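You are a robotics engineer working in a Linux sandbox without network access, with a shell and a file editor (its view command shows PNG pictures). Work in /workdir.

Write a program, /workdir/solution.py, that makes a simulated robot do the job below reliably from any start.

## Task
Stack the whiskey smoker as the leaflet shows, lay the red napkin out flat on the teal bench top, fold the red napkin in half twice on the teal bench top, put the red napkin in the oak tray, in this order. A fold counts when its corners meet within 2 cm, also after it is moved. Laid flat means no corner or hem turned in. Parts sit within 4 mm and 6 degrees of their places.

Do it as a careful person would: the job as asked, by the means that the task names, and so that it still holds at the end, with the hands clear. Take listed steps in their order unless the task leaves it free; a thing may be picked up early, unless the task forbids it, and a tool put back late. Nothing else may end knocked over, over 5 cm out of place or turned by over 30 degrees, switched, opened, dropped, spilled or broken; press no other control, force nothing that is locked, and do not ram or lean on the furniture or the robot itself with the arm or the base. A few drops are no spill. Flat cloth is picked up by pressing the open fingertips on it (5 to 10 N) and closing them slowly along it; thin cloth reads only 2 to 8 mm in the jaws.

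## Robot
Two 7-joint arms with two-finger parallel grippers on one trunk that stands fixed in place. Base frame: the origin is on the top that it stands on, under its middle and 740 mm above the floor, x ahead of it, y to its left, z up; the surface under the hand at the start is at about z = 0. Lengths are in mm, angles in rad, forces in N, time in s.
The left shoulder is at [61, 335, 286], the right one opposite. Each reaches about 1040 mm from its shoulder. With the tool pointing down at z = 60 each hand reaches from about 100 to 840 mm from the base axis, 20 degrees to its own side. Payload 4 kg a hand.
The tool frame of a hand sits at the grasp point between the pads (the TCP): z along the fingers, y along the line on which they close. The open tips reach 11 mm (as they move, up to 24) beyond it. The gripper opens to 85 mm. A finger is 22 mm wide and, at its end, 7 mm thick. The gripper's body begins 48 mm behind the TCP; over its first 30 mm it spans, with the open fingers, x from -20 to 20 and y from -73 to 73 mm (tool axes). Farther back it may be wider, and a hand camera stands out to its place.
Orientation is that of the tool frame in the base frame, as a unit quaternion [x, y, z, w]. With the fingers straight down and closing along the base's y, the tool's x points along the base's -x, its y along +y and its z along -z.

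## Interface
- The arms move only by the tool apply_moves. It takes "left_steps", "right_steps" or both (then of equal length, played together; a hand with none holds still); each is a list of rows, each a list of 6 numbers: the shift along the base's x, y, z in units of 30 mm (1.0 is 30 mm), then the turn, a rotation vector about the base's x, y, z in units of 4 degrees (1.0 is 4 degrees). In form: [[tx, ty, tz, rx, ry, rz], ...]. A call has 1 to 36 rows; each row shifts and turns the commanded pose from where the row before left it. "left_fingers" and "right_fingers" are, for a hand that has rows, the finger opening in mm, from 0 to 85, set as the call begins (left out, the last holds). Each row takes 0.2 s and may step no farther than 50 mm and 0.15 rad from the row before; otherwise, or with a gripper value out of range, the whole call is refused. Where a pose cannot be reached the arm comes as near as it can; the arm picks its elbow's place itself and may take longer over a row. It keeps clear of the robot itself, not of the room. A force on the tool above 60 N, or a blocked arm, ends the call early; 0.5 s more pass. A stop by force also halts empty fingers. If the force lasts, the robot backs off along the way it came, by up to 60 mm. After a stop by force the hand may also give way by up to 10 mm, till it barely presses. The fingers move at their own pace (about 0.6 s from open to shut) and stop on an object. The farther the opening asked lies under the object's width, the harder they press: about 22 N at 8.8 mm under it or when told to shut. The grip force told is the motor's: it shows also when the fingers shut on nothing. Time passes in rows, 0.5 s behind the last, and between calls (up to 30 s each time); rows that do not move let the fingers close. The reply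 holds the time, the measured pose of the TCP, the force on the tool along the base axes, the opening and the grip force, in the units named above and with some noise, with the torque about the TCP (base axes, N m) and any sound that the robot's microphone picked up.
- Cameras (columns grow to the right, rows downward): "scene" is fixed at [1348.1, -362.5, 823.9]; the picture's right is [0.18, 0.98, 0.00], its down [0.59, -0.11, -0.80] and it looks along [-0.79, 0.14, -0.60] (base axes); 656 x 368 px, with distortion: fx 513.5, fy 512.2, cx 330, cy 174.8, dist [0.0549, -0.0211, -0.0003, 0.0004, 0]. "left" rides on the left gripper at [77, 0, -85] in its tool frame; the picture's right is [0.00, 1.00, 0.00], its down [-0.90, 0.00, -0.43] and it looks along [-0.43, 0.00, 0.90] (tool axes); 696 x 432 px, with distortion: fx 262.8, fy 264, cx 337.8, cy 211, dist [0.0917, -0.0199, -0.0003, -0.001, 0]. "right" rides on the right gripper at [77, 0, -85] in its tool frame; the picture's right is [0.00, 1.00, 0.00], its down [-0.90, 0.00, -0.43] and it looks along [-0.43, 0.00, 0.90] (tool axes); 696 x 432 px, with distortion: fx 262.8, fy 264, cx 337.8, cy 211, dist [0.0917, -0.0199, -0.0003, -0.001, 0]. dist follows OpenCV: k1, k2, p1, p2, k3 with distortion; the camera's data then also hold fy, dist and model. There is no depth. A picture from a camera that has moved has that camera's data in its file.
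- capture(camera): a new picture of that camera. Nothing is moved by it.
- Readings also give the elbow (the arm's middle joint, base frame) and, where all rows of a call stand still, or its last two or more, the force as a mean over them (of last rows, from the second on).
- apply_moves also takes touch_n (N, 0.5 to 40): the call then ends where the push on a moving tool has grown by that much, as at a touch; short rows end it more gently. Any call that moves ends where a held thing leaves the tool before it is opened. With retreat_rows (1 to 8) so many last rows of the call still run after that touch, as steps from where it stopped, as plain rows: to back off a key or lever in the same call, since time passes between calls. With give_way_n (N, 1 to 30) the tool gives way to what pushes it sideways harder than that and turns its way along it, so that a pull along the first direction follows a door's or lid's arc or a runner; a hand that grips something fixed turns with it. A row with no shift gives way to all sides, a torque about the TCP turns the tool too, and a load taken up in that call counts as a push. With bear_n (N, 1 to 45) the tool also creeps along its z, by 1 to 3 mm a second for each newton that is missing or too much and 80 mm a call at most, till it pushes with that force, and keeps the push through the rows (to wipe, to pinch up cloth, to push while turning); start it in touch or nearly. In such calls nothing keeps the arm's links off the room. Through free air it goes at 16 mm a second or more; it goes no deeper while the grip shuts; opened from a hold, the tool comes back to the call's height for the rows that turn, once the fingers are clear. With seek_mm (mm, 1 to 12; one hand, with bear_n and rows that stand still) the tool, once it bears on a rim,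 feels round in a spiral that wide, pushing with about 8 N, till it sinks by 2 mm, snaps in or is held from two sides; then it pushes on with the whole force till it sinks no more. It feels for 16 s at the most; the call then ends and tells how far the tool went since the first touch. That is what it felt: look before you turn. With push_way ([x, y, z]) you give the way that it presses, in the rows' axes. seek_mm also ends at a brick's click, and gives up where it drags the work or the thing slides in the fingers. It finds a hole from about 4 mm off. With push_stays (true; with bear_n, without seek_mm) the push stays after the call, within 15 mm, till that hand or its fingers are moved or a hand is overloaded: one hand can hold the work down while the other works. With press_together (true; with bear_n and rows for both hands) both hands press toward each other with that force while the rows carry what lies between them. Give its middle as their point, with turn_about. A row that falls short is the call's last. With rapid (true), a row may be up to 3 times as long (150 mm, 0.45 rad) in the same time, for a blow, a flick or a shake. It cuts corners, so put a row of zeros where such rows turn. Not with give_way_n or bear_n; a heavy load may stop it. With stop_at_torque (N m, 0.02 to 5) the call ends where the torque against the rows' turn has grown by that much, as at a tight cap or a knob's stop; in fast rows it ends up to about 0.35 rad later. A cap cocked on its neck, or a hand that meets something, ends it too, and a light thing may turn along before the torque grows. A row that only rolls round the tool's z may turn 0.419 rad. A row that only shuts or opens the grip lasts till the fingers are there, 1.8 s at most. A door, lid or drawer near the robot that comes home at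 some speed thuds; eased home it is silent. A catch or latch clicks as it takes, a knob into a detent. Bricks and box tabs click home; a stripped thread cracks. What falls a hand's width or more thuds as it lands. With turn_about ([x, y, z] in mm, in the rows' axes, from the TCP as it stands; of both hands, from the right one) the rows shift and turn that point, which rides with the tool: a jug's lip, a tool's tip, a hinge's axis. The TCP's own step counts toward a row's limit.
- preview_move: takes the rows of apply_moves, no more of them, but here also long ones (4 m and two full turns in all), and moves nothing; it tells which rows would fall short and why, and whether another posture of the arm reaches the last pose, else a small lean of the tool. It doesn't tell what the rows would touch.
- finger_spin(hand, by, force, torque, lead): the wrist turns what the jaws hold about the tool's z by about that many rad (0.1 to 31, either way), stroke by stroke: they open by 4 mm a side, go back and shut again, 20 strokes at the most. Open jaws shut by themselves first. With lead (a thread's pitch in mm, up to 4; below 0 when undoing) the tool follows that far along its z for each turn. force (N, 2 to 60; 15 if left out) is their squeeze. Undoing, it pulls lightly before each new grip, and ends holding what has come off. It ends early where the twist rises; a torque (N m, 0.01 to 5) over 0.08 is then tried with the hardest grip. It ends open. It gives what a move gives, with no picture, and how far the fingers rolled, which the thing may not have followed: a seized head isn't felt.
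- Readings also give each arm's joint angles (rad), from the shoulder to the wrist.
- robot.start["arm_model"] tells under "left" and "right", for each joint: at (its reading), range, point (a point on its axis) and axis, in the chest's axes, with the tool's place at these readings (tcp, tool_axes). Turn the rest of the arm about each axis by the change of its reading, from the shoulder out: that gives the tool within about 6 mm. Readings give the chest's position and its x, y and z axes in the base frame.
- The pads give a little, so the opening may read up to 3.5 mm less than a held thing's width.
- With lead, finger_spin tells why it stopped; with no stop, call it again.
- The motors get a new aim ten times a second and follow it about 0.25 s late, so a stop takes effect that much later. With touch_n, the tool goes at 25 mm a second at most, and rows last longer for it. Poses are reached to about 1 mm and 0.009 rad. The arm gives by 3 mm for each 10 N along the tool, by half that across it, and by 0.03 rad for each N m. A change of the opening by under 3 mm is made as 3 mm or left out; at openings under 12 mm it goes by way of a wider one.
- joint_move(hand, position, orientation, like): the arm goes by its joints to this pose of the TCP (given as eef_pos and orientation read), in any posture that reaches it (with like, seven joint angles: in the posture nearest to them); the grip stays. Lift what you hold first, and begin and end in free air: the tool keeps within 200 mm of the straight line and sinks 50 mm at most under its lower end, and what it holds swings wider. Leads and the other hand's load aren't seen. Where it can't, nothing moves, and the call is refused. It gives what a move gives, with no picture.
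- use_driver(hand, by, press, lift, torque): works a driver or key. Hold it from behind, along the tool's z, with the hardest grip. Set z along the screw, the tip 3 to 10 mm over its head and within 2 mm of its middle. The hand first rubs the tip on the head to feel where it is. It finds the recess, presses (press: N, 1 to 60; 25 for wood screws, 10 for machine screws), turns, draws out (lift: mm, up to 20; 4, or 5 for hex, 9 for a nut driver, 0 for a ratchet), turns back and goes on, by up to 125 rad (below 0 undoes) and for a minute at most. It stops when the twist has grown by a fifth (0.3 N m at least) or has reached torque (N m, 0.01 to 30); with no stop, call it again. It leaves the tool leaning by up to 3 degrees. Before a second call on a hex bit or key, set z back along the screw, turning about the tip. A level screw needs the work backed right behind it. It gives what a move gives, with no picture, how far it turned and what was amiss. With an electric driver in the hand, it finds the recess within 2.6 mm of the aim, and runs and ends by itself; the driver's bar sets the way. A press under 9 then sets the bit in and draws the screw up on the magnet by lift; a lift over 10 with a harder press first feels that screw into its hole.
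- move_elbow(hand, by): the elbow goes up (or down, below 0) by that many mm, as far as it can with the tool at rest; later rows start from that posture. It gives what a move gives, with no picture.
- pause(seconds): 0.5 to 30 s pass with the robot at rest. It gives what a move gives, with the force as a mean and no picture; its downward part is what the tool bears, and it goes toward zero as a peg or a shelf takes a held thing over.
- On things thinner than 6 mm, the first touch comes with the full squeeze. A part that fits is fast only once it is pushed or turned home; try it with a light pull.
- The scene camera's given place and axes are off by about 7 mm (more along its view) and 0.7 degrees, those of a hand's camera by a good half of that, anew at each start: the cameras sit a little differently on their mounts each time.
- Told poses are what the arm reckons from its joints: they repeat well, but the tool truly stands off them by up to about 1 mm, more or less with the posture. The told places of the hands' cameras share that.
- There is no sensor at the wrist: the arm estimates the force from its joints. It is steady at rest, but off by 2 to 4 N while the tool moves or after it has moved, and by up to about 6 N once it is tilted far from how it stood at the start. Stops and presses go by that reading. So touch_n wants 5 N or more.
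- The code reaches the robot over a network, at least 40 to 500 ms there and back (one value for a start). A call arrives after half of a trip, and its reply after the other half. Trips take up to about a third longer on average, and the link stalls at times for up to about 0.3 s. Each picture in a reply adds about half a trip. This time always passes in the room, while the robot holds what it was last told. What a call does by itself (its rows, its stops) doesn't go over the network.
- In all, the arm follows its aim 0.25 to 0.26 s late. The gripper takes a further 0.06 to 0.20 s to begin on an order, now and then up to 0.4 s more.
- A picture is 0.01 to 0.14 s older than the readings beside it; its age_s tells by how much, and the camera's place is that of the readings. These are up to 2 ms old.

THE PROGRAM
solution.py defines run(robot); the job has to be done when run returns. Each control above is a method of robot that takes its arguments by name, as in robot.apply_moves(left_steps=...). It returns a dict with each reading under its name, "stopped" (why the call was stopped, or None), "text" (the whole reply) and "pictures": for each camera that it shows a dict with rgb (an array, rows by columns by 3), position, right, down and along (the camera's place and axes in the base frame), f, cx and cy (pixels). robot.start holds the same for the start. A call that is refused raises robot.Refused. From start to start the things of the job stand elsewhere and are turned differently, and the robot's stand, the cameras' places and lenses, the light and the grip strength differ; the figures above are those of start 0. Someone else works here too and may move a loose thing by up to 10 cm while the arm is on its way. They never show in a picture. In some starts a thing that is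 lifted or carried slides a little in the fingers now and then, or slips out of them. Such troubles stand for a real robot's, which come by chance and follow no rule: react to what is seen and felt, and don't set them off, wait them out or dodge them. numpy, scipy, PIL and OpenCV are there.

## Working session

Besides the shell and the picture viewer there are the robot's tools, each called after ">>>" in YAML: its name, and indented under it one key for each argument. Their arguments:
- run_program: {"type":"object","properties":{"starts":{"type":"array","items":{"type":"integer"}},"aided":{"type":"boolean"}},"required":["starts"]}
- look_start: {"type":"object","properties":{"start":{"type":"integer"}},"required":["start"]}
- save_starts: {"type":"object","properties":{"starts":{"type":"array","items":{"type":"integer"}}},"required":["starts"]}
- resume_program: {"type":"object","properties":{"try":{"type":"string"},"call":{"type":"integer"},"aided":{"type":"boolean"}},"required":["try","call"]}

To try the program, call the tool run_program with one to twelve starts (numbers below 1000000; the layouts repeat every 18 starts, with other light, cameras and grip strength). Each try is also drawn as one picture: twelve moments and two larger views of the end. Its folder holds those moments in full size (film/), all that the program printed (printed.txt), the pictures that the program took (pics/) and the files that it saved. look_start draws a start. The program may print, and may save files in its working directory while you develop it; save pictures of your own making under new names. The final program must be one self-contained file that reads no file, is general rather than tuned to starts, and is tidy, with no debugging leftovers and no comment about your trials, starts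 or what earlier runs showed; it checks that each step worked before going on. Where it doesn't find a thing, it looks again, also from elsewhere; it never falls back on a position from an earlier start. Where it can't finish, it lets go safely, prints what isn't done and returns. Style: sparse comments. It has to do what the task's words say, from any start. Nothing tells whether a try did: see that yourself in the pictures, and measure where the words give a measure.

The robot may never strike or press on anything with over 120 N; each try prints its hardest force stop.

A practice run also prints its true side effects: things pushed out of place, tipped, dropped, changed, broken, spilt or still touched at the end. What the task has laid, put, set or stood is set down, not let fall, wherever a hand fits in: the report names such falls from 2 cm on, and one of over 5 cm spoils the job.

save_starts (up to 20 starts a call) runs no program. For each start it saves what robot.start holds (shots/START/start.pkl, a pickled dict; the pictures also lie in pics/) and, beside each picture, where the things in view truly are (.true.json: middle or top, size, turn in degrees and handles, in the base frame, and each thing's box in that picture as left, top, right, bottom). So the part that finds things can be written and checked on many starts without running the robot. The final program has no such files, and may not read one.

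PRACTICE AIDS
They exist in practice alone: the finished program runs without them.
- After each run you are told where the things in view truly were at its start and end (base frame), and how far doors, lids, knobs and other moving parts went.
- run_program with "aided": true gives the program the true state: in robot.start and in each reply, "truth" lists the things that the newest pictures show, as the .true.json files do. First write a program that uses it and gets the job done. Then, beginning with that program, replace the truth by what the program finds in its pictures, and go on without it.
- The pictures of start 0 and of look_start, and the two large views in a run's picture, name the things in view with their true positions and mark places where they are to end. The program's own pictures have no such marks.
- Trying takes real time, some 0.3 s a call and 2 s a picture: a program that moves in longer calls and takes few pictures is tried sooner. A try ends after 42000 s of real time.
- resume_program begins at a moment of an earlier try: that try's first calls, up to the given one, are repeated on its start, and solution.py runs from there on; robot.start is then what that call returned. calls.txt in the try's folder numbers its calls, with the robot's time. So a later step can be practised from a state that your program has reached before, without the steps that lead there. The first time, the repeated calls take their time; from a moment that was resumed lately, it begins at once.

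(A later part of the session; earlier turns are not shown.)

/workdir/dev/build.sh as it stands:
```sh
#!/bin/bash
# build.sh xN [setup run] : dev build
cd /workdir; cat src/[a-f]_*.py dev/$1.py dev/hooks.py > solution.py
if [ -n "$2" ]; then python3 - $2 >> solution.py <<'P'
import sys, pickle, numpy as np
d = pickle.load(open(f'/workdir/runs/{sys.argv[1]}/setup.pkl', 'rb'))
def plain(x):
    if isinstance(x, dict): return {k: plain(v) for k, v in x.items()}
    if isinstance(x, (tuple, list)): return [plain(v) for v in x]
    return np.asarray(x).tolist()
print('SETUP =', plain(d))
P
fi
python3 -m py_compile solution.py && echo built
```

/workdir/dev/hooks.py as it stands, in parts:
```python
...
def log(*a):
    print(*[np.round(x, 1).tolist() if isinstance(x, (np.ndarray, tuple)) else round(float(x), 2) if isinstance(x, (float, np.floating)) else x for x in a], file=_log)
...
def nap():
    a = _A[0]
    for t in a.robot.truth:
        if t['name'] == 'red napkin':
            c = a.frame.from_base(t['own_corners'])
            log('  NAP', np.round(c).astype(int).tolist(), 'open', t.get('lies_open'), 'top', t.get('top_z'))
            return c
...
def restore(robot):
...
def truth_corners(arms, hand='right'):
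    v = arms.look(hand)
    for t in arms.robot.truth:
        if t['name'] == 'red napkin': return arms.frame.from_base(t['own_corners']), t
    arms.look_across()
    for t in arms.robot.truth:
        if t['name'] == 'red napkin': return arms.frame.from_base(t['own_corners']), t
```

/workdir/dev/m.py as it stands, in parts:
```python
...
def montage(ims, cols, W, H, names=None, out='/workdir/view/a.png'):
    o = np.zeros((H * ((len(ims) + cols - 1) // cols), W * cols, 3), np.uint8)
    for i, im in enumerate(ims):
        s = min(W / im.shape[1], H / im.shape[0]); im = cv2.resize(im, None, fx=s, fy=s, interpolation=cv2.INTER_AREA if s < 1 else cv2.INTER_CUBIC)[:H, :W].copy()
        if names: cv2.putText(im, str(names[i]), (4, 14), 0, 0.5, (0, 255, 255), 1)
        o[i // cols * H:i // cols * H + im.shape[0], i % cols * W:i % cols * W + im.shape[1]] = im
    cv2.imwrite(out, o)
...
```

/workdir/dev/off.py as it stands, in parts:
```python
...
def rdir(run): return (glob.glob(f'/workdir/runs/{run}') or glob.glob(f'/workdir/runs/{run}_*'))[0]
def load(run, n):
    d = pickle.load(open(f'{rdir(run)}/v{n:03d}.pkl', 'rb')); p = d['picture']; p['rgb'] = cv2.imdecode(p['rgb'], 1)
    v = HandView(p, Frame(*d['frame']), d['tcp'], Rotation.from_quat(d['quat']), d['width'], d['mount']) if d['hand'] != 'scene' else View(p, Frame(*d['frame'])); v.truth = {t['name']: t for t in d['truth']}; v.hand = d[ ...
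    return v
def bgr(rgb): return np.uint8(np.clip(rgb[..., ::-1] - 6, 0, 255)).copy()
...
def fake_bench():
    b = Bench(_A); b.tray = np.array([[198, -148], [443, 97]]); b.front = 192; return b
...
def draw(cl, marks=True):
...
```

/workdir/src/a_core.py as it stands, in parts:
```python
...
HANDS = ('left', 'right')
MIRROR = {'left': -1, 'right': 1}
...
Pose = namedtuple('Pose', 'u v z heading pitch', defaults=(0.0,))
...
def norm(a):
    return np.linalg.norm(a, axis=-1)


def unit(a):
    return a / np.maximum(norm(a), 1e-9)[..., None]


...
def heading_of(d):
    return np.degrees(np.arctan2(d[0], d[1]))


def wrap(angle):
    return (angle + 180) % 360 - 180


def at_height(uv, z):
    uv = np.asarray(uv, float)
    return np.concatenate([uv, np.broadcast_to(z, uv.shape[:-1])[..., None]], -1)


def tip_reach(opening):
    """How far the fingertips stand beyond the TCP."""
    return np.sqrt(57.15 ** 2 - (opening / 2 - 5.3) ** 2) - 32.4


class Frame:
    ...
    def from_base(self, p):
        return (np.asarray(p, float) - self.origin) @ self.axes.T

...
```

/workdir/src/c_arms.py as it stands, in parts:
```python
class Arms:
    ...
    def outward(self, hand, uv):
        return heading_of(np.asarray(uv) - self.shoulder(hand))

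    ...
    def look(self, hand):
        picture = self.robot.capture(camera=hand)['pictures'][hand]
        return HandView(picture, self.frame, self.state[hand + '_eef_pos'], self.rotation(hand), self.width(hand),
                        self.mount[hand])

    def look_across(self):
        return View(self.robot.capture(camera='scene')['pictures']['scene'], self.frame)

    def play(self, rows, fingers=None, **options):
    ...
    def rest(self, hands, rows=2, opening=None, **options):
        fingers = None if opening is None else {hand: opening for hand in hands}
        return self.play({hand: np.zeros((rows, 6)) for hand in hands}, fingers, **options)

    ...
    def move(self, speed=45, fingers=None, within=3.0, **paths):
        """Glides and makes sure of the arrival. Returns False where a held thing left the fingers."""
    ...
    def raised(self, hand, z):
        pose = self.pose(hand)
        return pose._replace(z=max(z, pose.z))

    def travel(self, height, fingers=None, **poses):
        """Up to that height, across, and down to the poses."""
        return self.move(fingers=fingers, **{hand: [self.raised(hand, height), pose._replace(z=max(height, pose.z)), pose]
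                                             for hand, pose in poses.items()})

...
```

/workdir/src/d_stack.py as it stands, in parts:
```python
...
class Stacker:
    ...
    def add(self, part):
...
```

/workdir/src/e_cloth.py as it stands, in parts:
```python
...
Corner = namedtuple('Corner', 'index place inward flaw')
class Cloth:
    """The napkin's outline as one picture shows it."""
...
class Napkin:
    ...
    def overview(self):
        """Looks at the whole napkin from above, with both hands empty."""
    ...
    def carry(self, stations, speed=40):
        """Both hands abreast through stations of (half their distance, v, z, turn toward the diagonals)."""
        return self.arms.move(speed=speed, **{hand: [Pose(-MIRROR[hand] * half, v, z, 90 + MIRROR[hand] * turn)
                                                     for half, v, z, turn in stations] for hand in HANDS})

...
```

View /workdir/view/a.png

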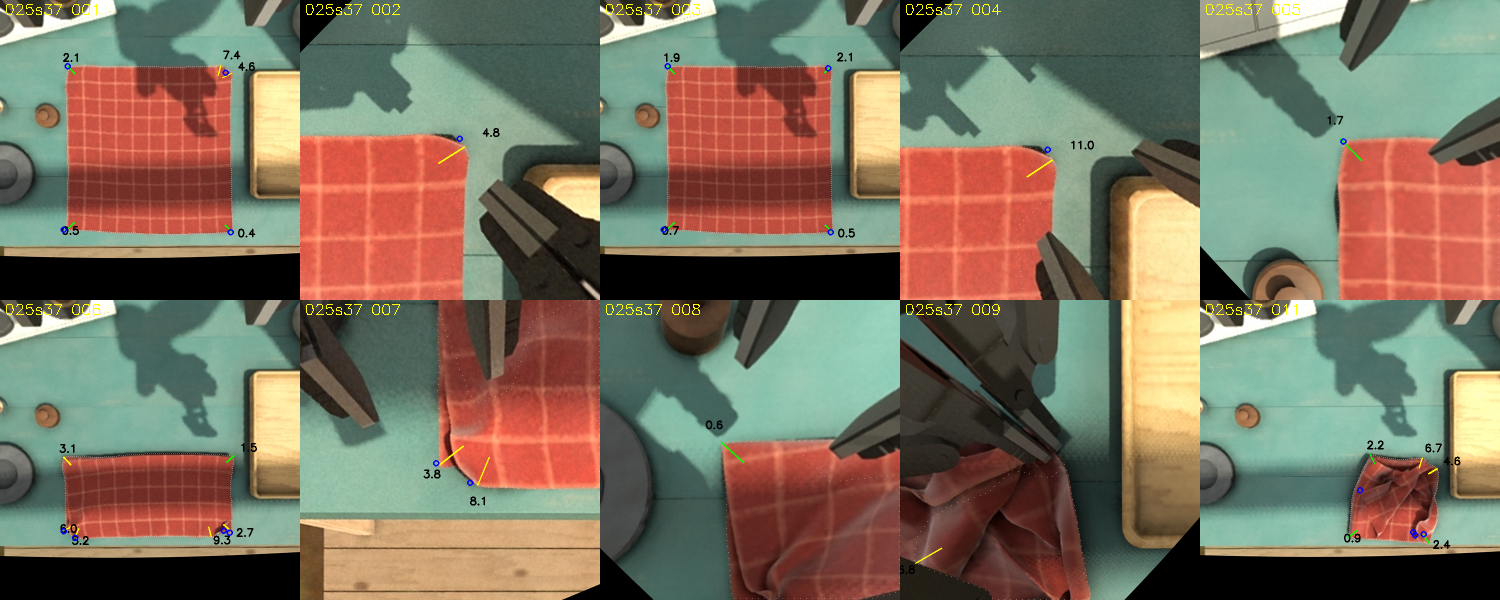

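```bash
cd /workdir; cat > dev/xlib.py <<'E'


def four(cloth):
    box = cv2.boxPoints(cv2.minAreaRect(np.float32(cloth.points))).astype(float); mid = box.mean(0); out = {}
    for i, p in enumerate(box):
        inward = unit(unit(box[i - 1] - p) + unit(box[(i + 1) % 4] - p))
        c = min(cloth.corners, key=lambda c: norm(c.place - p))
        out[tuple(np.sign(p - mid).astype(int))] = c if c.flaw < 2.5 and norm(c.place - p) < 25 else Corner(0, c.place if norm(c.place - p) < 25 else p, inward, 5)
    return out

def row(arms, d):
    return np.r_[at_height(d, 0) @ arms.frame.axes / 30, 0, 0, 0]

def xpinch(arms, hand, tip, inward, near, opening, bite, steps=2, force=8):
    h = near + wrap(2 * (heading_of(inward) + 90 - near)) / 2
    pose = Pose(*(tip + inward * (bite - opening / 2)), tip_reach(opening) + 5, h)
    arms.travel(110, {hand: opening}, **{hand: pose})
    arms.rest([hand], 2, bear_n=force)
    ws = [0] if steps == 1 else list(np.linspace(opening, 13, steps)[1:]) + [0]
    for a, b in zip([opening] + ws, ws):
        arms.play({hand: [row(arms, inward * (a - b) / 2)]}, {hand: b}, bear_n=force)
    truth_corners(arms, hand); nap()

def xrelease(arms, outward, openings):
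    arms.play({h: [row(arms, outward[h] * openings[h] / 2)] for h in outward}, openings)
    for h in outward: arms.look(h)
    arms.move(**{h: arms.raised(h, 95) for h in outward}, speed=30)
    for h in outward: arms.look(h)
    truth_corners(arms); nap()
E
cat > dev/x5.py <<'E'
def run(robot):
    arms, bench = restore(robot); n = Napkin(arms, bench)
    k = four(n.overview())
    G = dict(left=(35, 47), right=(45, 30))
    for hand, key, h in (('left', (1, 1), 135), ('right', (-1, 1), 45)):
        xpinch(arms, hand, k[key].place, k[key].inward, h, *G[hand])
    half = (arms.pose('left').u - arms.pose('right').u) / 2 + 2; f = bench.front
    n.carry([(half, 140, 80, -35), (half, 60, 200, -10), (half, 100, 370, 0)])
    arms.look_across()
    n.carry([(half, f + 40, 370, 0), (half, f + 40, 170, 0), (half, f - 20, 80, 0), (half, -135, 60, 10)])
    for h in HANDS: arms.look(h)
    n.carry([(half, -110, 80, 10), (half, 0, 160, 0)], 30)
    for h in HANDS: arms.look(h)
    C, _ = truth_corners(arms); nap()
    low = C[np.argsort(C[:, 2])[:2], :2]; low = low[np.argsort(low[:, 0])]; e = unit(low[1] - low[0]); m = np.array([e[1], -e[0]])
    inward = dict(right=unit(e + m), left=unit(m - e)); ends = dict(right=low[0] + inward['right'] * G['right'][1], left=low[1] + inward['left'] * G['left'][1])
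    arms.move(speed=20, **{h: [Pose(*(ends[h] + 25 * m), 60, 90 - MIRROR[h] * 35), Pose(*ends[h], 33, 90 - MIRROR[h] * 45)] for h in HANDS})
    for h in HANDS: arms.look(h)
    nap()
    xrelease(arms, {h: -inward[h] for h in HANDS}, {h: G[h][0] for h in HANDS})
    n.overview()
E
sed -i 's#cat src/\[a-f\]_\*.py dev/$1.py#cat src/[a-f]_*.py dev/xlib.py dev/$1.py#' dev/build.sh; dev/build.sh x5 023_start37
cat > dev/raw.py <<'E'
"""raw.py cols size run n... : crops around the fingertips (or the whole scene picture)"""
from off import *
cols, size, run = int(sys.argv[1]), int(sys.argv[2]), sys.argv[3]; ims = []; names = []
ns = sys.argv[4:] or [str(i + 1) for i in range(len(glob.glob(rdir(run) + '/v*.pkl')))]
for n in ns:
    v = load(run, int(n.rstrip('w')))
    if v.hand == 'scene': im = bgr(v.rgb)[20:330, 250:560]
    else:
        t = v.frame.from_base(v.tcp)
        if t[2] > 400: im = draw(Cloth(v, fake_bench(), (0, 0), 230))
        elif n[-1] == 'w' or t[2] > 130: im = bgr(v.rgb * 1.1)[:, 130:562]
        else: im = bgr(v.rgb * 1.1)[90:350, 210:470]
    ims.append(im); names.append(n + v.hand[0])
montage(ims, cols, size, size, names); print(len(ims))
E
```

```text
built
```

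>>> resume_program:
  try: "023_start37"
  call: 83
  aided: true

```text
start 37: the program ran to its end; ended at 200 s after 34 calls; force stops 0; side effects: none; picture: runs/026_start37/film.png
truly, at the start (base frame, mm): slate coaster middle [656.0, -227.0, 9.0], turned 155.0 degrees; tasting glass middle [729.0, -394.0, 33.0], turned 121.0 degrees; smoker chimney middle [650.0, -440.0, 18.0], turned 133.0 degrees; chip basket middle [570.0, -326.0, 12.0], turned 152.0 degrees; smoker lid middle [516.0, -246.0, 16.0], turned 134.0 degrees; red napkin middle [398.0, -69.0, 21.0], its own corners [[453.0, -134.0, 1.0], [340.0, -124.0, 1.0], [337.0, 47.0, 1.0], [497.0, -27.0, 1.0]], 31% lying open; teal bench top top [318.0, -177.0, 0.0], turned 135.0 degrees; leaflet middle [406.0, -484.0, 133.0], turned 150.0 degrees
truly, at the end (base frame, mm): slate coaster middle [656.0, -227.0, 9.0], turned 155.0 degrees; tasting glass middle [729.0, -394.0, 33.0], turned 121.0 degrees; smoker chimney middle [650.0, -440.0, 18.0], turned 133.0 degrees; chip basket middle [570.0, -326.0, 12.0], turned 152.0 degrees; smoker lid middle [516.0, -246.0, 16.0], turned 134.0 degrees; red napkin middle [502.0, -14.0, 2.0], its own corners [[687.0, -51.0, 1.0], [652.0, -83.0, 2.0], [420.0, 139.0, 2.0], [440.0, 165.0, 1.0]], 56% lying open; teal bench top top [318.0, -177.0, 0.0], turned 135.0 degrees; tray top [173.0, 152.0, 6.0], turned 135.0 degrees; oak tray middle [173.0, 152.0, 13.0], turned 135.0 degrees
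```

```bash
cd /workdir; grep -v look runs/026*/log.txt | cut -c1-130 | tail -34; cd dev; python3 raw.py 7 220 026_start37 2 3 4 5 6 7 8 10 11 12 13 14 15 17
```

```text
> overview
 #1 t160 l(264.6 70.0 299.3 h90 p-0) w84.8 g0 Fz-1 r(0.3 -59.6 429.3 h180 p10) w84.8 g0 Fz-0  
  cloth v001 area 0.95 whole 1 (143 -168 f6.6) (163 -153 f4.6) (165 165 f0.7) (-166 159 f0.7) (-165 -168 f1.9)
  NAP [[-164, -168, 1], [-172, 160, 1], [161, 164, 6], [151, -155, 10]] open 0.99 top 10.0
< overview 
 #3 t163 l(144.3 144.3 29.0 h137 p0) w35.2 g0 Fz-1  
 #4 t164 l(143.7 144.4 24.1 h137 p0) w35.5 g0 Fz5 {'bear_n': 8} 
 #5 t166 l(135.1 138.6 25.4 h137 p0) w13.3 g1 Fz10 {'bear_n': 8} 
 #6 t167 l(131.1 134.5 25.2 h138 p0) w1.5 g4 Fz7 {'bear_n': 8} 
  NAP [[-161, -167, 1], [-172, 160, 1], [135, 142, 0], [153, -150, 10]] open 0.97 top 12.0
 #8 t172 r(-160.7 154.1 28.5 h43 p0) w44.9 g0 Fz-0  
 #9 t173 r(-160.9 153.7 22.4 h43 p0) w44.9 g0 Fz1 {'bear_n': 8} 
 #10 t174 r(-150.3 144.3 24.9 h43 p0) w12.8 g0 Fz4 {'bear_n': 8} 
 #11 t175 r(-144.9 139.9 24.6 h43 p0) w1.5 g26 Fz5 {'bear_n': 8} 
  NAP [[-161, -167, 1], [-148, 138, 1], [135, 142, 0], [153, -150, 10]] open 0.95 top 12.0
 #13 t178 l(140.6 98.5 366.7 h90 p-0) w1.2 g3 Fz-2 r(-139.9 98.2 365.9 h90 p0) w1.5 g26 Fz-0  
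 #14 t179 l(139.2 100.2 369.4 h90 p-0) w1.2 g2 Fz-2 r(-139.4 100.8 369.2 h90 p0) w1.5 g26 Fz-0  
  NAP [[-184, 83, 46], [-142, 101, 345], [146, 120, 336], [129, 98, 38]] open 0.15 top 355.0
 #16 t185 l(140.2 -135.3 60.7 h80 p-0) w1.2 g3 Fz1 r(-141.1 -135.0 61.4 h100 p-0) w1.5 g26 Fz-0  
 #19 t188 l(140.1 1.0 160.3 h90 p0) w1.2 g3 Fz-2 r(-138.9 -0.2 159.7 h90 p0) w1.5 g25 Fz0  
  NAP [[-183, 166, 1], [-142, 1, 136], [152, 15, 123], [146, 174, 1]] open 0.61 top 145.0
 #23 t191 l(114.3 115.8 59.1 h125 p-0) w0.0 g0 Fz0 r(-161.2 120.7 59.1 h55 p-0) w1.5 g26 Fz-1  in row 9 (left hand): the held thin
  NAP [[-183, 170, 1], [-165, 119, 35], [142, 141, 2], [146, 174, 1]] open 0.58 top 45.0
 #26 t192 l(126.6 128.2 59.0 h125 p-0) w35.2 g0 Fz-1 r(-177.9 136.0 58.9 h55 p-0) w45.2 g0 Fz-0  
 #29 t195 l(126.3 128.2 94.4 h125 p-0) w35.2 g0 Fz0 r(-177.5 135.8 95.4 h55 p0) w45.2 g0 Fz-0  
  NAP [[-188, 192, 1], [-186, 145, 2], [135, 138, 2], [139, 171, 1]] open 0.56 top 14.0
> overview
 #33 t200 l(265.1 68.8 299.1 h90 p0) w85.2 g0 Fz-2 r(0.6 -59.7 429.8 h180 p10) w85.2 g0 Fz-0  
  cloth v017 area 0.53 whole 1 (134 -10 f0.9) (145 168 f1.3) (-186 191 f2.4) (-203 15 f2.6)
  NAP [[-188, 192, 1], [-186, 145, 2], [135, 138, 2], [139, 171, 1]] open 0.56 top 14.0
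< overview 
14
```

View /workdir/view/a.png

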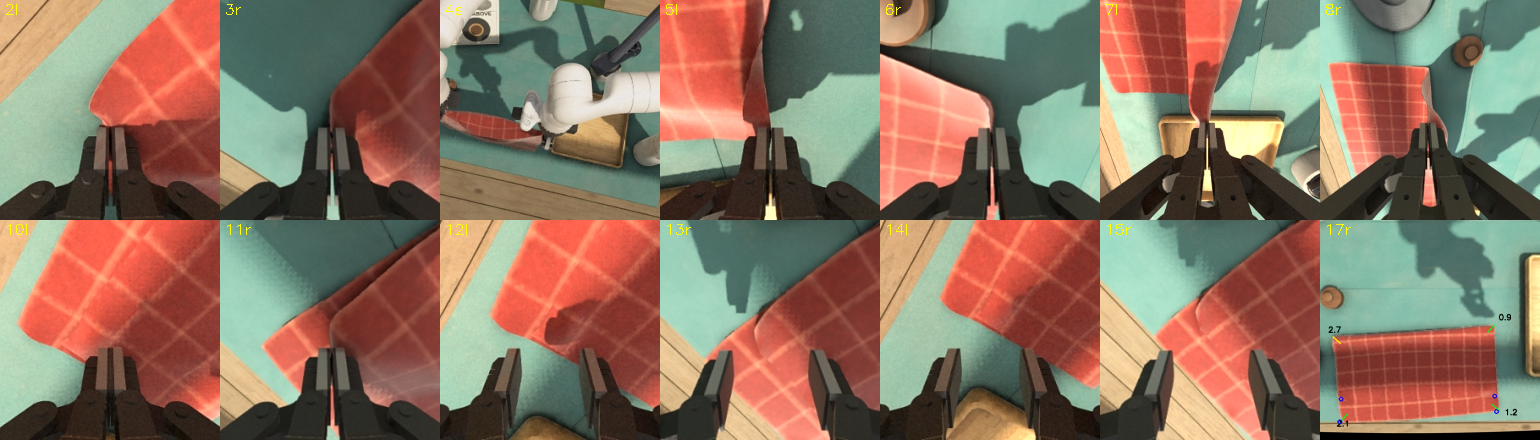

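```bash
cd /workdir; cat > dev/x6.py <<'E'
def xpinch(arms, hand, tip, inward, near, opening, bite, force=8):
    h = near + wrap(2 * (heading_of(inward) + 90 - near)) / 2
    pose = Pose(*(tip + inward * (bite - opening / 2)), tip_reach(opening) + 5, h)
    arms.travel(110, {hand: opening}, **{hand: pose})
    arms.rest([hand], 3, bear_n=force)
    arms.play({hand: [row(arms, inward * opening / 2)]}, {hand: 13}, bear_n=force)
    arms.rest([hand], 2, 0, bear_n=force)
    truth_corners(arms, hand); nap()

def xfold(n, k, d, heads, G, s0, mid, pitch):
    arms = n.arms; d = np.array(d, float)
    for hand in HANDS: xpinch(arms, hand, k[hand].place, k[hand].inward, heads[hand], *G)
    P = {h: arms.pose(h) for h in HANDS}
    e = np.array([d[1], -d[0]]); half = norm(np.subtract(P['left'][:2], P['right'][:2])) / 2 + 1
    s1 = (np.add(P['left'][:2], P['right'][:2]) / 2) @ d; t1 = (np.add(P['left'][:2], P['right'][:2]) / 2) @ e
    def st(s, z, t=mid): return {h: Pose(*(d * s + e * (t - MIRROR[h] * half)), z + 24.5, heads[h], pitch[h]) for h in HANDS}
    def go(L, speed=40): return arms.move(speed=speed, **{h: [x[h] for x in L] for h in HANDS})
    go([st(s1 - 20, 45, t1), st(s1 - 50, 90, t1)])
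    for h in HANDS: arms.look(h)
    nap()
    go([st(s1 - 130, 220, t1), st(s1 - 130, 345), st(s0 + 60, 335)])
    arms.rest(HANDS, 2); arms.look_across()
    go([st(s0 + 35, 315), st(s0 - 140, 190), st(s0 - 185, 150)], 30)
    for h in HANDS: arms.look(h)
    C, _ = truth_corners(arms); nap()
    cl = {h: Cloth(arms.look(h), n.bench, d * s0 + e * (mid - MIRROR[h] * (half + G[1] * .7)), 90) for h in HANDS}
    T = {h: max(cl[h].corners, key=lambda c: c.place @ (d - MIRROR[h] * e)).place for h in HANDS}
    e2 = unit(T['left'] - T['right']); d2 = np.array([-e2[1], e2[0]])
    inward = {h: unit(MIRROR[h] * e2 - d2) for h in HANDS}; mid2 = (T['left'] + T['right']) / 2 - d2 * G[1] * .707
    log('targets', T['left'], T['right'])
    a = 25
    def leg(z): return {h: Pose(*(mid2 - MIRROR[h] * half * e2 - d2 * (np.sqrt(z * z + 2 * a * z) - a * np.arccosh(1 + z / a))), z + 24.5, heads[h], pitch[h] * min(z / 60, 1)) for h in HANDS}
    go([leg(z) for z in (135, 100, 65, 35, 18, 10)], 25)
    for h in HANDS: arms.look(h)
    nap()
    arms.rest(HANDS, 1, 30)
    arms.move(**{h: arms.raised(h, 95) for h in HANDS}, speed=30)
    for h in HANDS: arms.look(h)

def run(robot):
    arms, bench = restore(robot); n = Napkin(arms, bench)
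    k = four(n.overview())
    xfold(n, dict(left=k[1, 1], right=k[-1, 1]), (0, 1), dict(left=135, right=45), (45, 30), 120, 0, dict(left=0, right=0))
    k = four(n.overview())
    xfold(n, dict(left=k[-1, 1], right=k[-1, -1]), (-1, 0), dict(left=225, right=135), (40, 52), 70, 20, dict(left=-10, right=12))
    n.overview()
E
dev/build.sh x6 023_start37
```

```text
built
```

>>> resume_program:
  try: "023_start37"
  call: 83
  aided: true

```text
start 37: the program ran to its end; ended at 194 s after 25 calls; force stops 0; side effects: sm napkin is still touched; picture: runs/027_start37/film.png
truly, at the start (base frame, mm): slate coaster middle [656.0, -227.0, 9.0], turned 155.0 degrees; tasting glass middle [729.0, -394.0, 33.0], turned 121.0 degrees; smoker chimney middle [650.0, -440.0, 18.0], turned 133.0 degrees; chip basket middle [570.0, -326.0, 12.0], turned 152.0 degrees; smoker lid middle [516.0, -246.0, 16.0], turned 134.0 degrees; red napkin middle [398.0, -69.0, 21.0], its own corners [[453.0, -134.0, 1.0], [340.0, -124.0, 1.0], [337.0, 47.0, 1.0], [497.0, -27.0, 1.0]], 31% lying open; teal bench top top [318.0, -177.0, 0.0], turned 135.0 degrees; leaflet middle [406.0, -484.0, 133.0], turned 150.0 degrees
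truly, at the end (base frame, mm): slate coaster middle [656.0, -227.0, 9.0], turned 155.0 degrees; tasting glass middle [729.0, -394.0, 33.0], turned 121.0 degrees; smoker chimney middle [650.0, -440.0, 18.0], turned 133.0 degrees; chip basket middle [570.0, -326.0, 12.0], turned 152.0 degrees; smoker lid middle [516.0, -246.0, 16.0], turned 134.0 degrees; red napkin middle [427.0, -63.0, 47.0], its own corners [[637.0, -103.0, 1.0], [475.0, -205.0, 152.0], [267.0, 3.0, 162.0], [426.0, 130.0, 1.0]], 65% lying open; teal bench top top [318.0, -177.0, 0.0], turned 135.0 degrees; tray top [173.0, 152.0, 6.0], turned 135.0 degrees; oak tray middle [173.0, 152.0, 13.0], turned 135.0 degrees; leaflet middle [406.0, -484.0, 133.0], turned 150.0 degrees
 * e)).place for h in HANDS}
            ~~~^^^^^^^^^^^^^^^^^^^^^^^^^^^^^^^^^^^^^^^^^^^^^^^^^^^^^^^^^^^^
ValueError: max() iterable argument is empty
```

```bash
cd /workdir; grep -v -E "look|^[<>]" runs/027*/log.txt | cut -c1-130 | tail -60
```

```text
 #1 t160 l(264.6 70.0 299.3 h90 p-0) w84.8 g0 Fz-1 r(0.3 -59.6 429.3 h180 p10) w84.8 g0 Fz-0  
  cloth v001 area 0.95 whole 1 (143 -168 f6.6) (163 -153 f4.6) (165 165 f0.7) (-166 159 f0.7) (-165 -168 f1.9)
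  NAP [[-164, -168, 1], [-172, 160, 1], [161, 164, 6], [151, -155, 10]] open 0.99 top 10.0
 #3 t163 l(160.3 159.7 27.4 h137 p0) w44.9 g0 Fz-2  
 #4 t164 l(158.3 158.5 21.9 h137 p0) w46.1 g2 Fz9 {'bear_n': 8} 
 #5 t166 l(142.5 145.1 24.4 h137 p0) w14.5 g2 Fz13 {'bear_n': 8} 
 #6 t172 l(142.5 144.9 25.3 h137 p0) w1.5 g8 Fz8 {'bear_n': 8} 
  NAP [[-161, -166, 1], [-172, 160, 1], [143, 143, 12], [153, -150, 10]] open 0.98 top 12.0
 #8 t177 r(-160.9 153.9 28.8 h43 p0) w44.9 g0 Fz-0  
 #9 t178 r(-161.1 154.4 22.2 h43 p0) w45.2 g1 Fz7 {'bear_n': 8} 
 #10 t179 r(-145.3 140.2 24.2 h43 p-0) w12.1 g0 Fz8 {'bear_n': 8} 
 #11 t181 r(-145.5 140.6 24.7 h43 p0) w1.5 g26 Fz7 {'bear_n': 8} 
  NAP [[-161, -166, 1], [-148, 139, 3], [143, 143, 12], [153, -150, 10]] open 0.97 top 12.0
 #13 t183 l(144.7 92.3 111.2 h135 p-0) w1.5 g8 Fz-2 r(-144.9 90.3 109.0 h45 p0) w1.5 g25 Fz0  
 #14 t183 l(143.6 92.6 114.4 h135 p0) w1.5 g8 Fz-1 r(-147.5 93.0 114.4 h45 p0) w1.5 g26 Fz0  
  NAP [[-162, -167, 1], [-149, 91, 92], [144, 91, 101], [154, -149, 10]] open 0.83 top 101.0
 #17 t188 l(144.6 179.4 360.4 h135 p-0) w1.5 g8 Fz-2 r(-144.5 180.0 359.7 h46 p-4) w1.5 g26 Fz-0  
 #18 t190 l(144.6 179.6 360.2 h135 p-0) w1.5 g8 Fz-2 r(-144.5 180.0 359.6 h46 p-4) w1.5 g26 Fz-0  
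  NAP [[-183, 146, 39], [-148, 182, 338], [145, 178, 347], [129, 146, 30]] open 0.16 top 347.0
 #20 t193 l(146.1 -65.2 174.2 h135 p0) w1.5 g7 Fz2 r(-144.8 -65.1 174.7 h45 p0) w1.5 g26 Fz-1  
  NAP [[-189, 120, 1], [-147, -67, 152], [147, -66, 161], [125, 136, 1]] open 0.65 top 161.0
  cloth v010 area 0.03 whole 0 
  NAP [[-189, 120, 1], [-147, -67, 152], [147, -66, 161], [125, 136, 1]] open 0.65 top 161.0
  cloth v011 area 0.05 whole 0 (-186 120 f2.9)
  NAP [[-189, 120, 1], [-147, -67, 152], [147, -66, 162], [125, 136, 1]] open 0.65 top 162.0
Traceback (most recent call last):
  File "solution.py", line 1226, in run
    _run(Counting(robot))
    ~~~~^^^^^^^^^^^^^^^^^
  File "solution.py", line 1146, in run
    xfold(n, dict(left=k[1, 1], right=k[-1, 1]), (0, 1), dict(left=135, right=45), (45, 30), 120, 0, dict(left=0, right=0))
    ~~~~~^^^^^^^^^^^^^^^^^^^^^^^^^^^^^^^^^^^^^^^^^^^^^^^^^^^^^^^^^^^^^^^^^^^^^^^^^^^^^^^^^^^^^^^^^^^^^^^^^^^^^^^^^^^^^^^^^^
  File "solution.py", line 1130, in xfold
    T = {h: max(cl[h].corners, key=lambda c: c.place @ (d - MIRROR[h] * e)).place for h in HANDS}
            ~~~^^^^^^^^^^^^^^^^^^^^^^^^^^^^^^^^^^^^^^^^^^^^^^^^^^^^^^^^^^^^
ValueError: max() iterable argument is empty
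```

```bash
cd /workdir; ls; wc -l src/*.py dev/*.py; cat src/a_core.py
```

```text
__pycache__
dev
pics
runs
shots
solution.py
src
start0
view
   209 src/a_core.py
   127 src/b_parts.py
   131 src/c_arms.py
   329 src/d_stack.py
   278 src/e_cloth.py
    14 dev/e1.py
    10 dev/e10.py
    13 dev/e11.py
    15 dev/e12.py
    28 dev/e13.py
    19 dev/e14.py
    18 dev/e2.py
    16 dev/e3.py
    14 dev/e4.py
    13 dev/e5.py
    15 dev/e6.py
     7 dev/e7.py
     6 dev/e8.py
     9 dev/e9.py
    98 dev/hooks.py
   149 dev/lib0.py
    26 dev/m.py
    14 dev/mont.py
    29 dev/off.py
    14 dev/raw.py
    20 dev/room.py
    14 dev/show.py
    25 dev/t1.py
    21 dev/t2.py
    18 dev/t3.py
    15 dev/t4.py
    19 dev/t5.py
     6 dev/t6.py
    10 dev/t7.py
    10 dev/t8.py
    23 dev/v.py
    11 dev/x1.py
    17 dev/x2.py
    26 dev/x3.py
    27 dev/x4.py
    21 dev/x5.py
    46 dev/x6.py
    29 dev/xlib.py
  1959 total
"""Stack the whiskey smoker, lay the napkin flat, fold it twice and put it in the tray.

Work is planned in bench coordinates (mm): u along the bench's front edge, v toward
that edge, z up. A hand's heading is where its camera looks: 0 along +v, 90 along +u.
"""
from collections import namedtuple
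from itertools import permutations, product

import cv2
import numpy as np
from scipy import ndimage
from scipy.optimize import least_squares
from scipy.spatial.distance import cdist
from scipy.spatial.transform import Rotation

TRAY_SIDE, TRAY_RIM, TRAY_FLOOR = 245, 25, 6
SIDE, HALF = 340, 170
HAND_LENGTH, WRIST_REACH = 310, (265, 718)
HANDS = ('left', 'right')
MIRROR = {'left': -1, 'right': 1}
DOWN = Rotation.from_quat([0, 1, 0, 0])
Pose = namedtuple('Pose', 'u v z heading pitch', defaults=(0.0,))


class Failed(Exception):
    pass


def norm(a):
    return np.linalg.norm(a, axis=-1)


def unit(a):
    return a / np.maximum(norm(a), 1e-9)[..., None]


def cross(a, b):
    return a[..., 0] * b[..., 1] - a[..., 1] * b[..., 0]


def way(heading):
    return np.stack([np.sin(np.radians(heading)), np.cos(np.radians(heading))], -1)


def heading_of(d):
    return np.degrees(np.arctan2(d[0], d[1]))


def wrap(angle):
    return (angle + 180) % 360 - 180


def at_height(uv, z):
    uv = np.asarray(uv, float)
    return np.concatenate([uv, np.broadcast_to(z, uv.shape[:-1])[..., None]], -1)


def tip_reach(opening):
    """How far the fingertips stand beyond the TCP."""
    return np.sqrt(57.15 ** 2 - (opening / 2 - 5.3) ** 2) - 32.4


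class Frame:
    def __init__(self, origin=(0, 0), yaw=0.0):
        self.origin, self.yaw = at_height(origin, 0), yaw
        c, s = np.cos(np.radians(yaw)), np.sin(np.radians(yaw))
        self.axes = np.array([[-s, c, 0], [c, s, 0], [0, 0, 1]])

    def to_base(self, p):
        return np.asarray(p, float) @ self.axes + self.origin

    def from_base(self, p):
        return (np.asarray(p, float) - self.origin) @ self.axes.T

    def rotation(self, heading, pitch=0.0):
        return Rotation.from_euler('ZY', [self.yaw + heading, pitch], degrees=True) * DOWN


class Grid:
    """A raster over the bench: columns along u, rows along v."""

    def __init__(self, low, high, step):
        self.low, self.step = np.array(low, float), step
        self.uv = np.stack(np.meshgrid(np.arange(low[0], high[0], step), np.arange(low[1], high[1], step)), -1)
        self.shape = self.uv.shape[:2]

    def place(self, pixel):
        return self.low + np.asarray(pixel, float) * self.step

    def read(self, image, uv):
        return sample(image, (np.asarray(uv) - self.low) / self.step)

    def shifted(self, image, offset):
        move = np.float32([[1, 0, -offset[0] / self.step], [0, 1, -offset[1] / self.step]])
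        return cv2.warpAffine(np.float32(image), move, self.shape[::-1])

    def disc(self, radius):
        n = 2 * int(round(radius / self.step)) + 1
        return cv2.getStructuringElement(cv2.MORPH_ELLIPSE, (n, n))

    def grow(self, mask, radius):
        return (cv2.dilate if radius > 0 else cv2.erode)(np.uint8(mask), self.disc(abs(radius))) > 0

    def ring_mean(self, image, inner, outer):
        n = int(outer / self.step) + 1
        r = np.hypot(*np.mgrid[-n:n + 1, -n:n + 1]) * self.step
        kernel = np.float32((r >= inner) & (r <= outer))
        return cv2.filter2D(np.float32(image), -1, kernel / kernel.sum(), borderType=cv2.BORDER_CONSTANT)


def sample(image, pixels, method=cv2.INTER_LINEAR):
    pixels = np.float32(np.clip(pixels, -9, 9999))
    flat = pixels.reshape(-1, pixels.shape[-2] if pixels.ndim > 1 else 1, 2)
    out = cv2.remap(np.float32(image), flat[..., 0], flat[..., 1], method)
    return out.reshape(pixels.shape[:-1] + image.shape[2:])


def largest(mask):
    labels, n = ndimage.label(mask)
    if n == 0:
        return np.zeros(mask.shape, bool)
    return labels == 1 + np.argmax(np.bincount(labels.ravel())[1:])


def outline(mask):
    found = cv2.findContours(np.uint8(mask), cv2.RETR_EXTERNAL, cv2.CHAIN_APPROX_NONE)[0]
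    return max(found, key=len)[:, 0]


class View:
    def __init__(self, picture, frame):
        self.picture, self.frame = picture, frame
        self.rgb = np.float32(picture['rgb']) + 6
        self.free = np.ones(self.rgb.shape[:2], np.uint8)
        self.lens = np.array([[picture['f'], 0, picture['cx']], [0, picture['fy'], picture['cy']], [0, 0, 1.0]])
        self.position = np.array(picture['position'])
        self.axes = np.array([picture[k] for k in ('right', 'down', 'along')])

    @property
    def eye(self):
        return self.frame.from_base(self.position)

    def project(self, points):
        d = (self.frame.to_base(points) - self.position) @ self.axes.T
        x, y = np.moveaxis(d[..., :2] / np.maximum(d[..., 2:], 1e-3), -1, 0)
        k1, k2, p1, p2, k3 = self.picture['dist']
        r2 = np.minimum(x * x + y * y, 3.0)
        s = 1 + r2 * (k1 + r2 * (k2 + r2 * k3))
        x, y = x * s + 2 * p1 * x * y + p2 * (r2 + 2 * x * x), y * s + p1 * (r2 + 2 * y * y) + 2 * p2 * x * y
        return np.stack([x, y], -1) * self.lens.diagonal()[:2] + self.lens[:2, 2]

    def hit(self, pixels, z):
        """Where the rays of these pixels meet the level z."""
        xy = cv2.undistortPoints(np.float64(pixels).reshape(-1, 1, 2), self.lens, np.float64(self.picture['dist']))
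        rays = at_height(xy[:, 0], 1) @ self.axes @ self.frame.axes.T
        eye = self.eye
        return (eye[:2] + rays[:, :2] * ((z - eye[2]) / rays[:, 2])[:, None]).reshape(np.shape(pixels))

    def colours(self, uv, z):
        """Colours at these places, and whether the camera has a free view of them."""
        pixels = self.project(at_height(uv, z))
        return np.maximum(sample(self.rgb, pixels, cv2.INTER_CUBIC), 1), sample(self.free, pixels) > 0.99


class HandView(View):
    """A picture of a hand's camera, without the fingers and with the error of its mount taken out."""

    def __init__(self, picture, frame, tcp, rotation, opening, mount):
        super().__init__(picture, frame)
        self.tcp, self.rotation = np.array(tcp), rotation
        self.remount(mount)
        tip, half = tip_reach(opening), opening / 2
        for side in (-1, 1):
            finger = [(x, side * y, z) for x, y, z in (
                (13, half - 2, tip + 2), (13, half + 9, tip + 2), (-13, half - 2, tip + 2), (-13, half + 9, tip + 2),
                (-13, half - 2, tip - 40), (15, half + 16, tip - 38))]
            link = [(x, side * y, z) for x in (-20, 21) for y, z in (
                (half - 2, tip - 36), (half + 26, tip - 38), (76, -62), (0, -52), (0, -75))]
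            for points in (finger, link):
                pixels = self.project(frame.from_base(self.tcp + rotation.apply(points)))
                cv2.fillConvexPoly(self.free, cv2.convexHull(np.int32(np.clip(pixels, -3000, 3000))), 0)
        self.free = cv2.erode(self.free, np.ones((11, 11), np.uint8), borderValue=0)

    def remount(self, mount):
        self.position = self.picture['position'] + self.rotation.apply(mount[:3])
        turn = Rotation.from_rotvec(self.rotation.apply(np.radians(mount[3:])))
        self.axes = turn.apply([self.picture[k] for k in ('right', 'down', 'along')])


def greenness(rgb):
    return (rgb[..., 1] - rgb[..., 0]) / (rgb[..., 1] + rgb[..., 0])


def yellowness(rgb):
    return (rgb[..., 1] - rgb[..., 2]) / (rgb[..., 1] + rgb[..., 2])


def tints(rgb, seen):
    """Greenness and yellowness, both counted from the bench top's."""
    rgb = cv2.GaussianBlur(rgb, (0, 0), 0.8)
    green, yellow = greenness(rgb), yellowness(rgb)
    top = seen & (green > 0.04) & (yellow < 0.15)
    if top.sum() < 50:
        return green - 0.12, yellow - 0.06
    return green - np.percentile(green[top], 35), yellow - np.median(yellow[top])


def is_teal(green, yellow):
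    return (green > -0.06) & (yellow < 0.09)
```

```bash
cd /workdir; cat src/c_arms.py
```

```text
class Arms:
    """Moves and looks, in bench coordinates."""

    def __init__(self, robot):
        self.robot, self.state, self.frame = robot, robot.start, Frame()
        self.mount = {hand: np.zeros(6) for hand in HANDS}
        chest = np.array(robot.start['chest position'])
        self.shoulders = {hand: chest + robot.start['arm_model'][hand]['point'][1] for hand in HANDS}

    def shoulder(self, hand):
        return self.frame.from_base(self.shoulders[hand])[:2]

    def outward(self, hand, uv):
        return heading_of(np.asarray(uv) - self.shoulder(hand))

    def unwound(self, hand, pose):
        """The wrist cannot turn through the heading that points straight away from the shoulder."""
        outward = self.outward(hand, pose[:2])
        return pose._replace(heading=outward + (pose.heading - outward) % 360)

    def can_head(self, hand, uv, heading, margin=25):
        return abs(wrap(heading - self.outward(hand, uv))) > margin

    def attitude(self, hand, pose):
        """The tool's rotation at a pose, leaning as far as it takes to keep the wrist within reach."""
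        rotation = self.frame.rotation(pose.heading, pose.pitch)
        arm, tool = self.frame.to_base(pose[:3]) - self.shoulders[hand], rotation.apply([0, 0, 1])
        cosines = (arm @ arm + HAND_LENGTH ** 2 - np.square(WRIST_REACH)) / (2 * norm(arm) * HAND_LENGTH)
        angle = np.arccos(unit(arm) @ tool)
        excess = angle - np.clip(angle, *np.arccos(np.clip(cosines, -1, 1)))
        return Rotation.from_rotvec(unit(np.cross(tool, arm)) * excess) * rotation

    def rotation(self, hand):
        return Rotation.from_quat(self.state[hand + '_orientation'])

    def pose(self, hand):
        yaw, pitch, _ = (self.rotation(hand) * DOWN.inv()).as_euler('ZYX', degrees=True)
        pose = Pose(*self.frame.from_base(self.state[hand + '_eef_pos']), yaw - self.frame.yaw, pitch)
        pose = self.unwound(hand, pose)
        wound = np.degrees(self.state[hand + '_joint angles'][6]) * MIRROR[hand]
        slip = wound + 180 - (pose.heading - self.outward(hand, pose[:2]))
        return pose._replace(heading=pose.heading + 360 * round(slip / 360))

    def width(self, hand):
        return self.state[hand + '_width']

    def look(self, hand):
        picture = self.robot.capture(camera=hand)['pictures'][hand]
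        return HandView(picture, self.frame, self.state[hand + '_eef_pos'], self.rotation(hand), self.width(hand),
                        self.mount[hand])

    def look_across(self):
        return View(self.robot.capture(camera='scene')['pictures']['scene'], self.frame)

    def play(self, rows, fingers=None, **options):
        for first in range(0, len(next(iter(rows.values()))), 36):
            steps = {hand + '_steps': np.array(rows[hand][first:first + 36], float).tolist() for hand in rows}
            steps.update({hand + '_fingers': float(w) for hand, w in (fingers or {}).items() if first == 0})
            self.state = self.robot.apply_moves(**steps, **options)
            if self.state['stopped']:
                break
        return self.state['stopped']

    def rest(self, hands, rows=2, opening=None, **options):
        fingers = None if opening is None else {hand: opening for hand in hands}
        return self.play({hand: np.zeros((rows, 6)) for hand in hands}, fingers, **options)

    def glide(self, paths, speed=45, fingers=None, settle=0, **options):
        """Both hands pass through their poses in step. Returns why they were stopped, if they were."""
        now = {hand: self.pose(hand) for hand in paths}
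        turned = {hand: self.rotation(hand) for hand in paths}
        rows = {hand: [] for hand in paths}
        for i in range(max(map(len, paths.values()))):
            aims = {hand: self.unwound(hand, path[min(i, len(path) - 1)]) for hand, path in paths.items()}
            spans = {hand: np.subtract(aims[hand], now[hand]) for hand in paths}
            count = int(max(max(norm(s[:3]) / speed, norm(s[3:]) / 8) for s in spans.values())) + 1
            for hand, span in spans.items():
                shift = span[:3] @ self.frame.axes / count
                for k in range(1, count + 1):
                    rotation = self.attitude(hand, Pose(*(now[hand] + span * k / count)))
                    turn = (rotation * turned[hand].inv()).as_rotvec(degrees=True)
                    turn *= min(1, 8.5 / max(norm(turn), 1e-9))
                    turned[hand] = Rotation.from_rotvec(turn, degrees=True) * turned[hand]
                    rows[hand].append(np.r_[shift / 30, turn / 4])
            now = aims
        return self.play({hand: rows[hand] + [np.zeros(6)] * settle for hand in rows}, fingers, **options)

    def miss(self, hand, pose):
        turn = (self.attitude(hand, pose) * self.rotation(hand).inv()).magnitude()
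        return max(norm(np.subtract(self.pose(hand)[:3], pose[:3])), np.degrees(turn) / 2)

    def move(self, speed=45, fingers=None, within=3.0, **paths):
        """Glides and makes sure of the arrival. Returns False where a held thing left the fingers."""
        paths = {hand: [path] if isinstance(path, Pose) else list(path) for hand, path in paths.items()}
        for _ in range(4):
            stopped = self.glide(paths, speed, fingers, settle=int(within < 2))
            if stopped and 'left the tool' in stopped:
                return False
            if stopped:
                raise Failed('an arm was stopped on its way: ' + stopped)
            paths, fingers = {hand: path[-1:] for hand, path in paths.items()}, None
            if all(self.miss(hand, path[0]) <= within for hand, path in paths.items()):
                return True
        if any(self.miss(hand, path[0]) > 12 for hand, path in paths.items()):
            raise Failed('a pose is out of reach')
        return True

    def raised(self, hand, z):
        pose = self.pose(hand)
        return pose._replace(z=max(z, pose.z))

    def travel(self, height, fingers=None, **poses):
        """Up to that height, across, and down to the poses."""
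        return self.move(fingers=fingers, **{hand: [self.raised(hand, height), pose._replace(z=max(height, pose.z)), pose]
                                             for hand, pose in poses.items()})

    def take_posture(self, hand, pose):
        """Goes to a pose with the elbow up and the wrist unwound."""
        pose = self.unwound(hand, pose)
        outward = self.outward(hand, pose[:2])
        swing, wrist = np.radians([outward + self.frame.yaw, pose.heading - outward - 180]) * MIRROR[hand]
        try:
            self.state = self.robot.joint_move(
                hand=hand, position=self.frame.to_base(pose[:3]).tolist(),
                orientation=self.frame.rotation(pose.heading, pose.pitch).as_quat().tolist(),
                like=[float(swing), 0.5, 0.0, 1.1, 0.0, 1.5, float(wrist)])
        except self.robot.Refused:
            self.move(**{hand: pose})
            self.state = self.robot.move_elbow(hand=hand, by=200)
```

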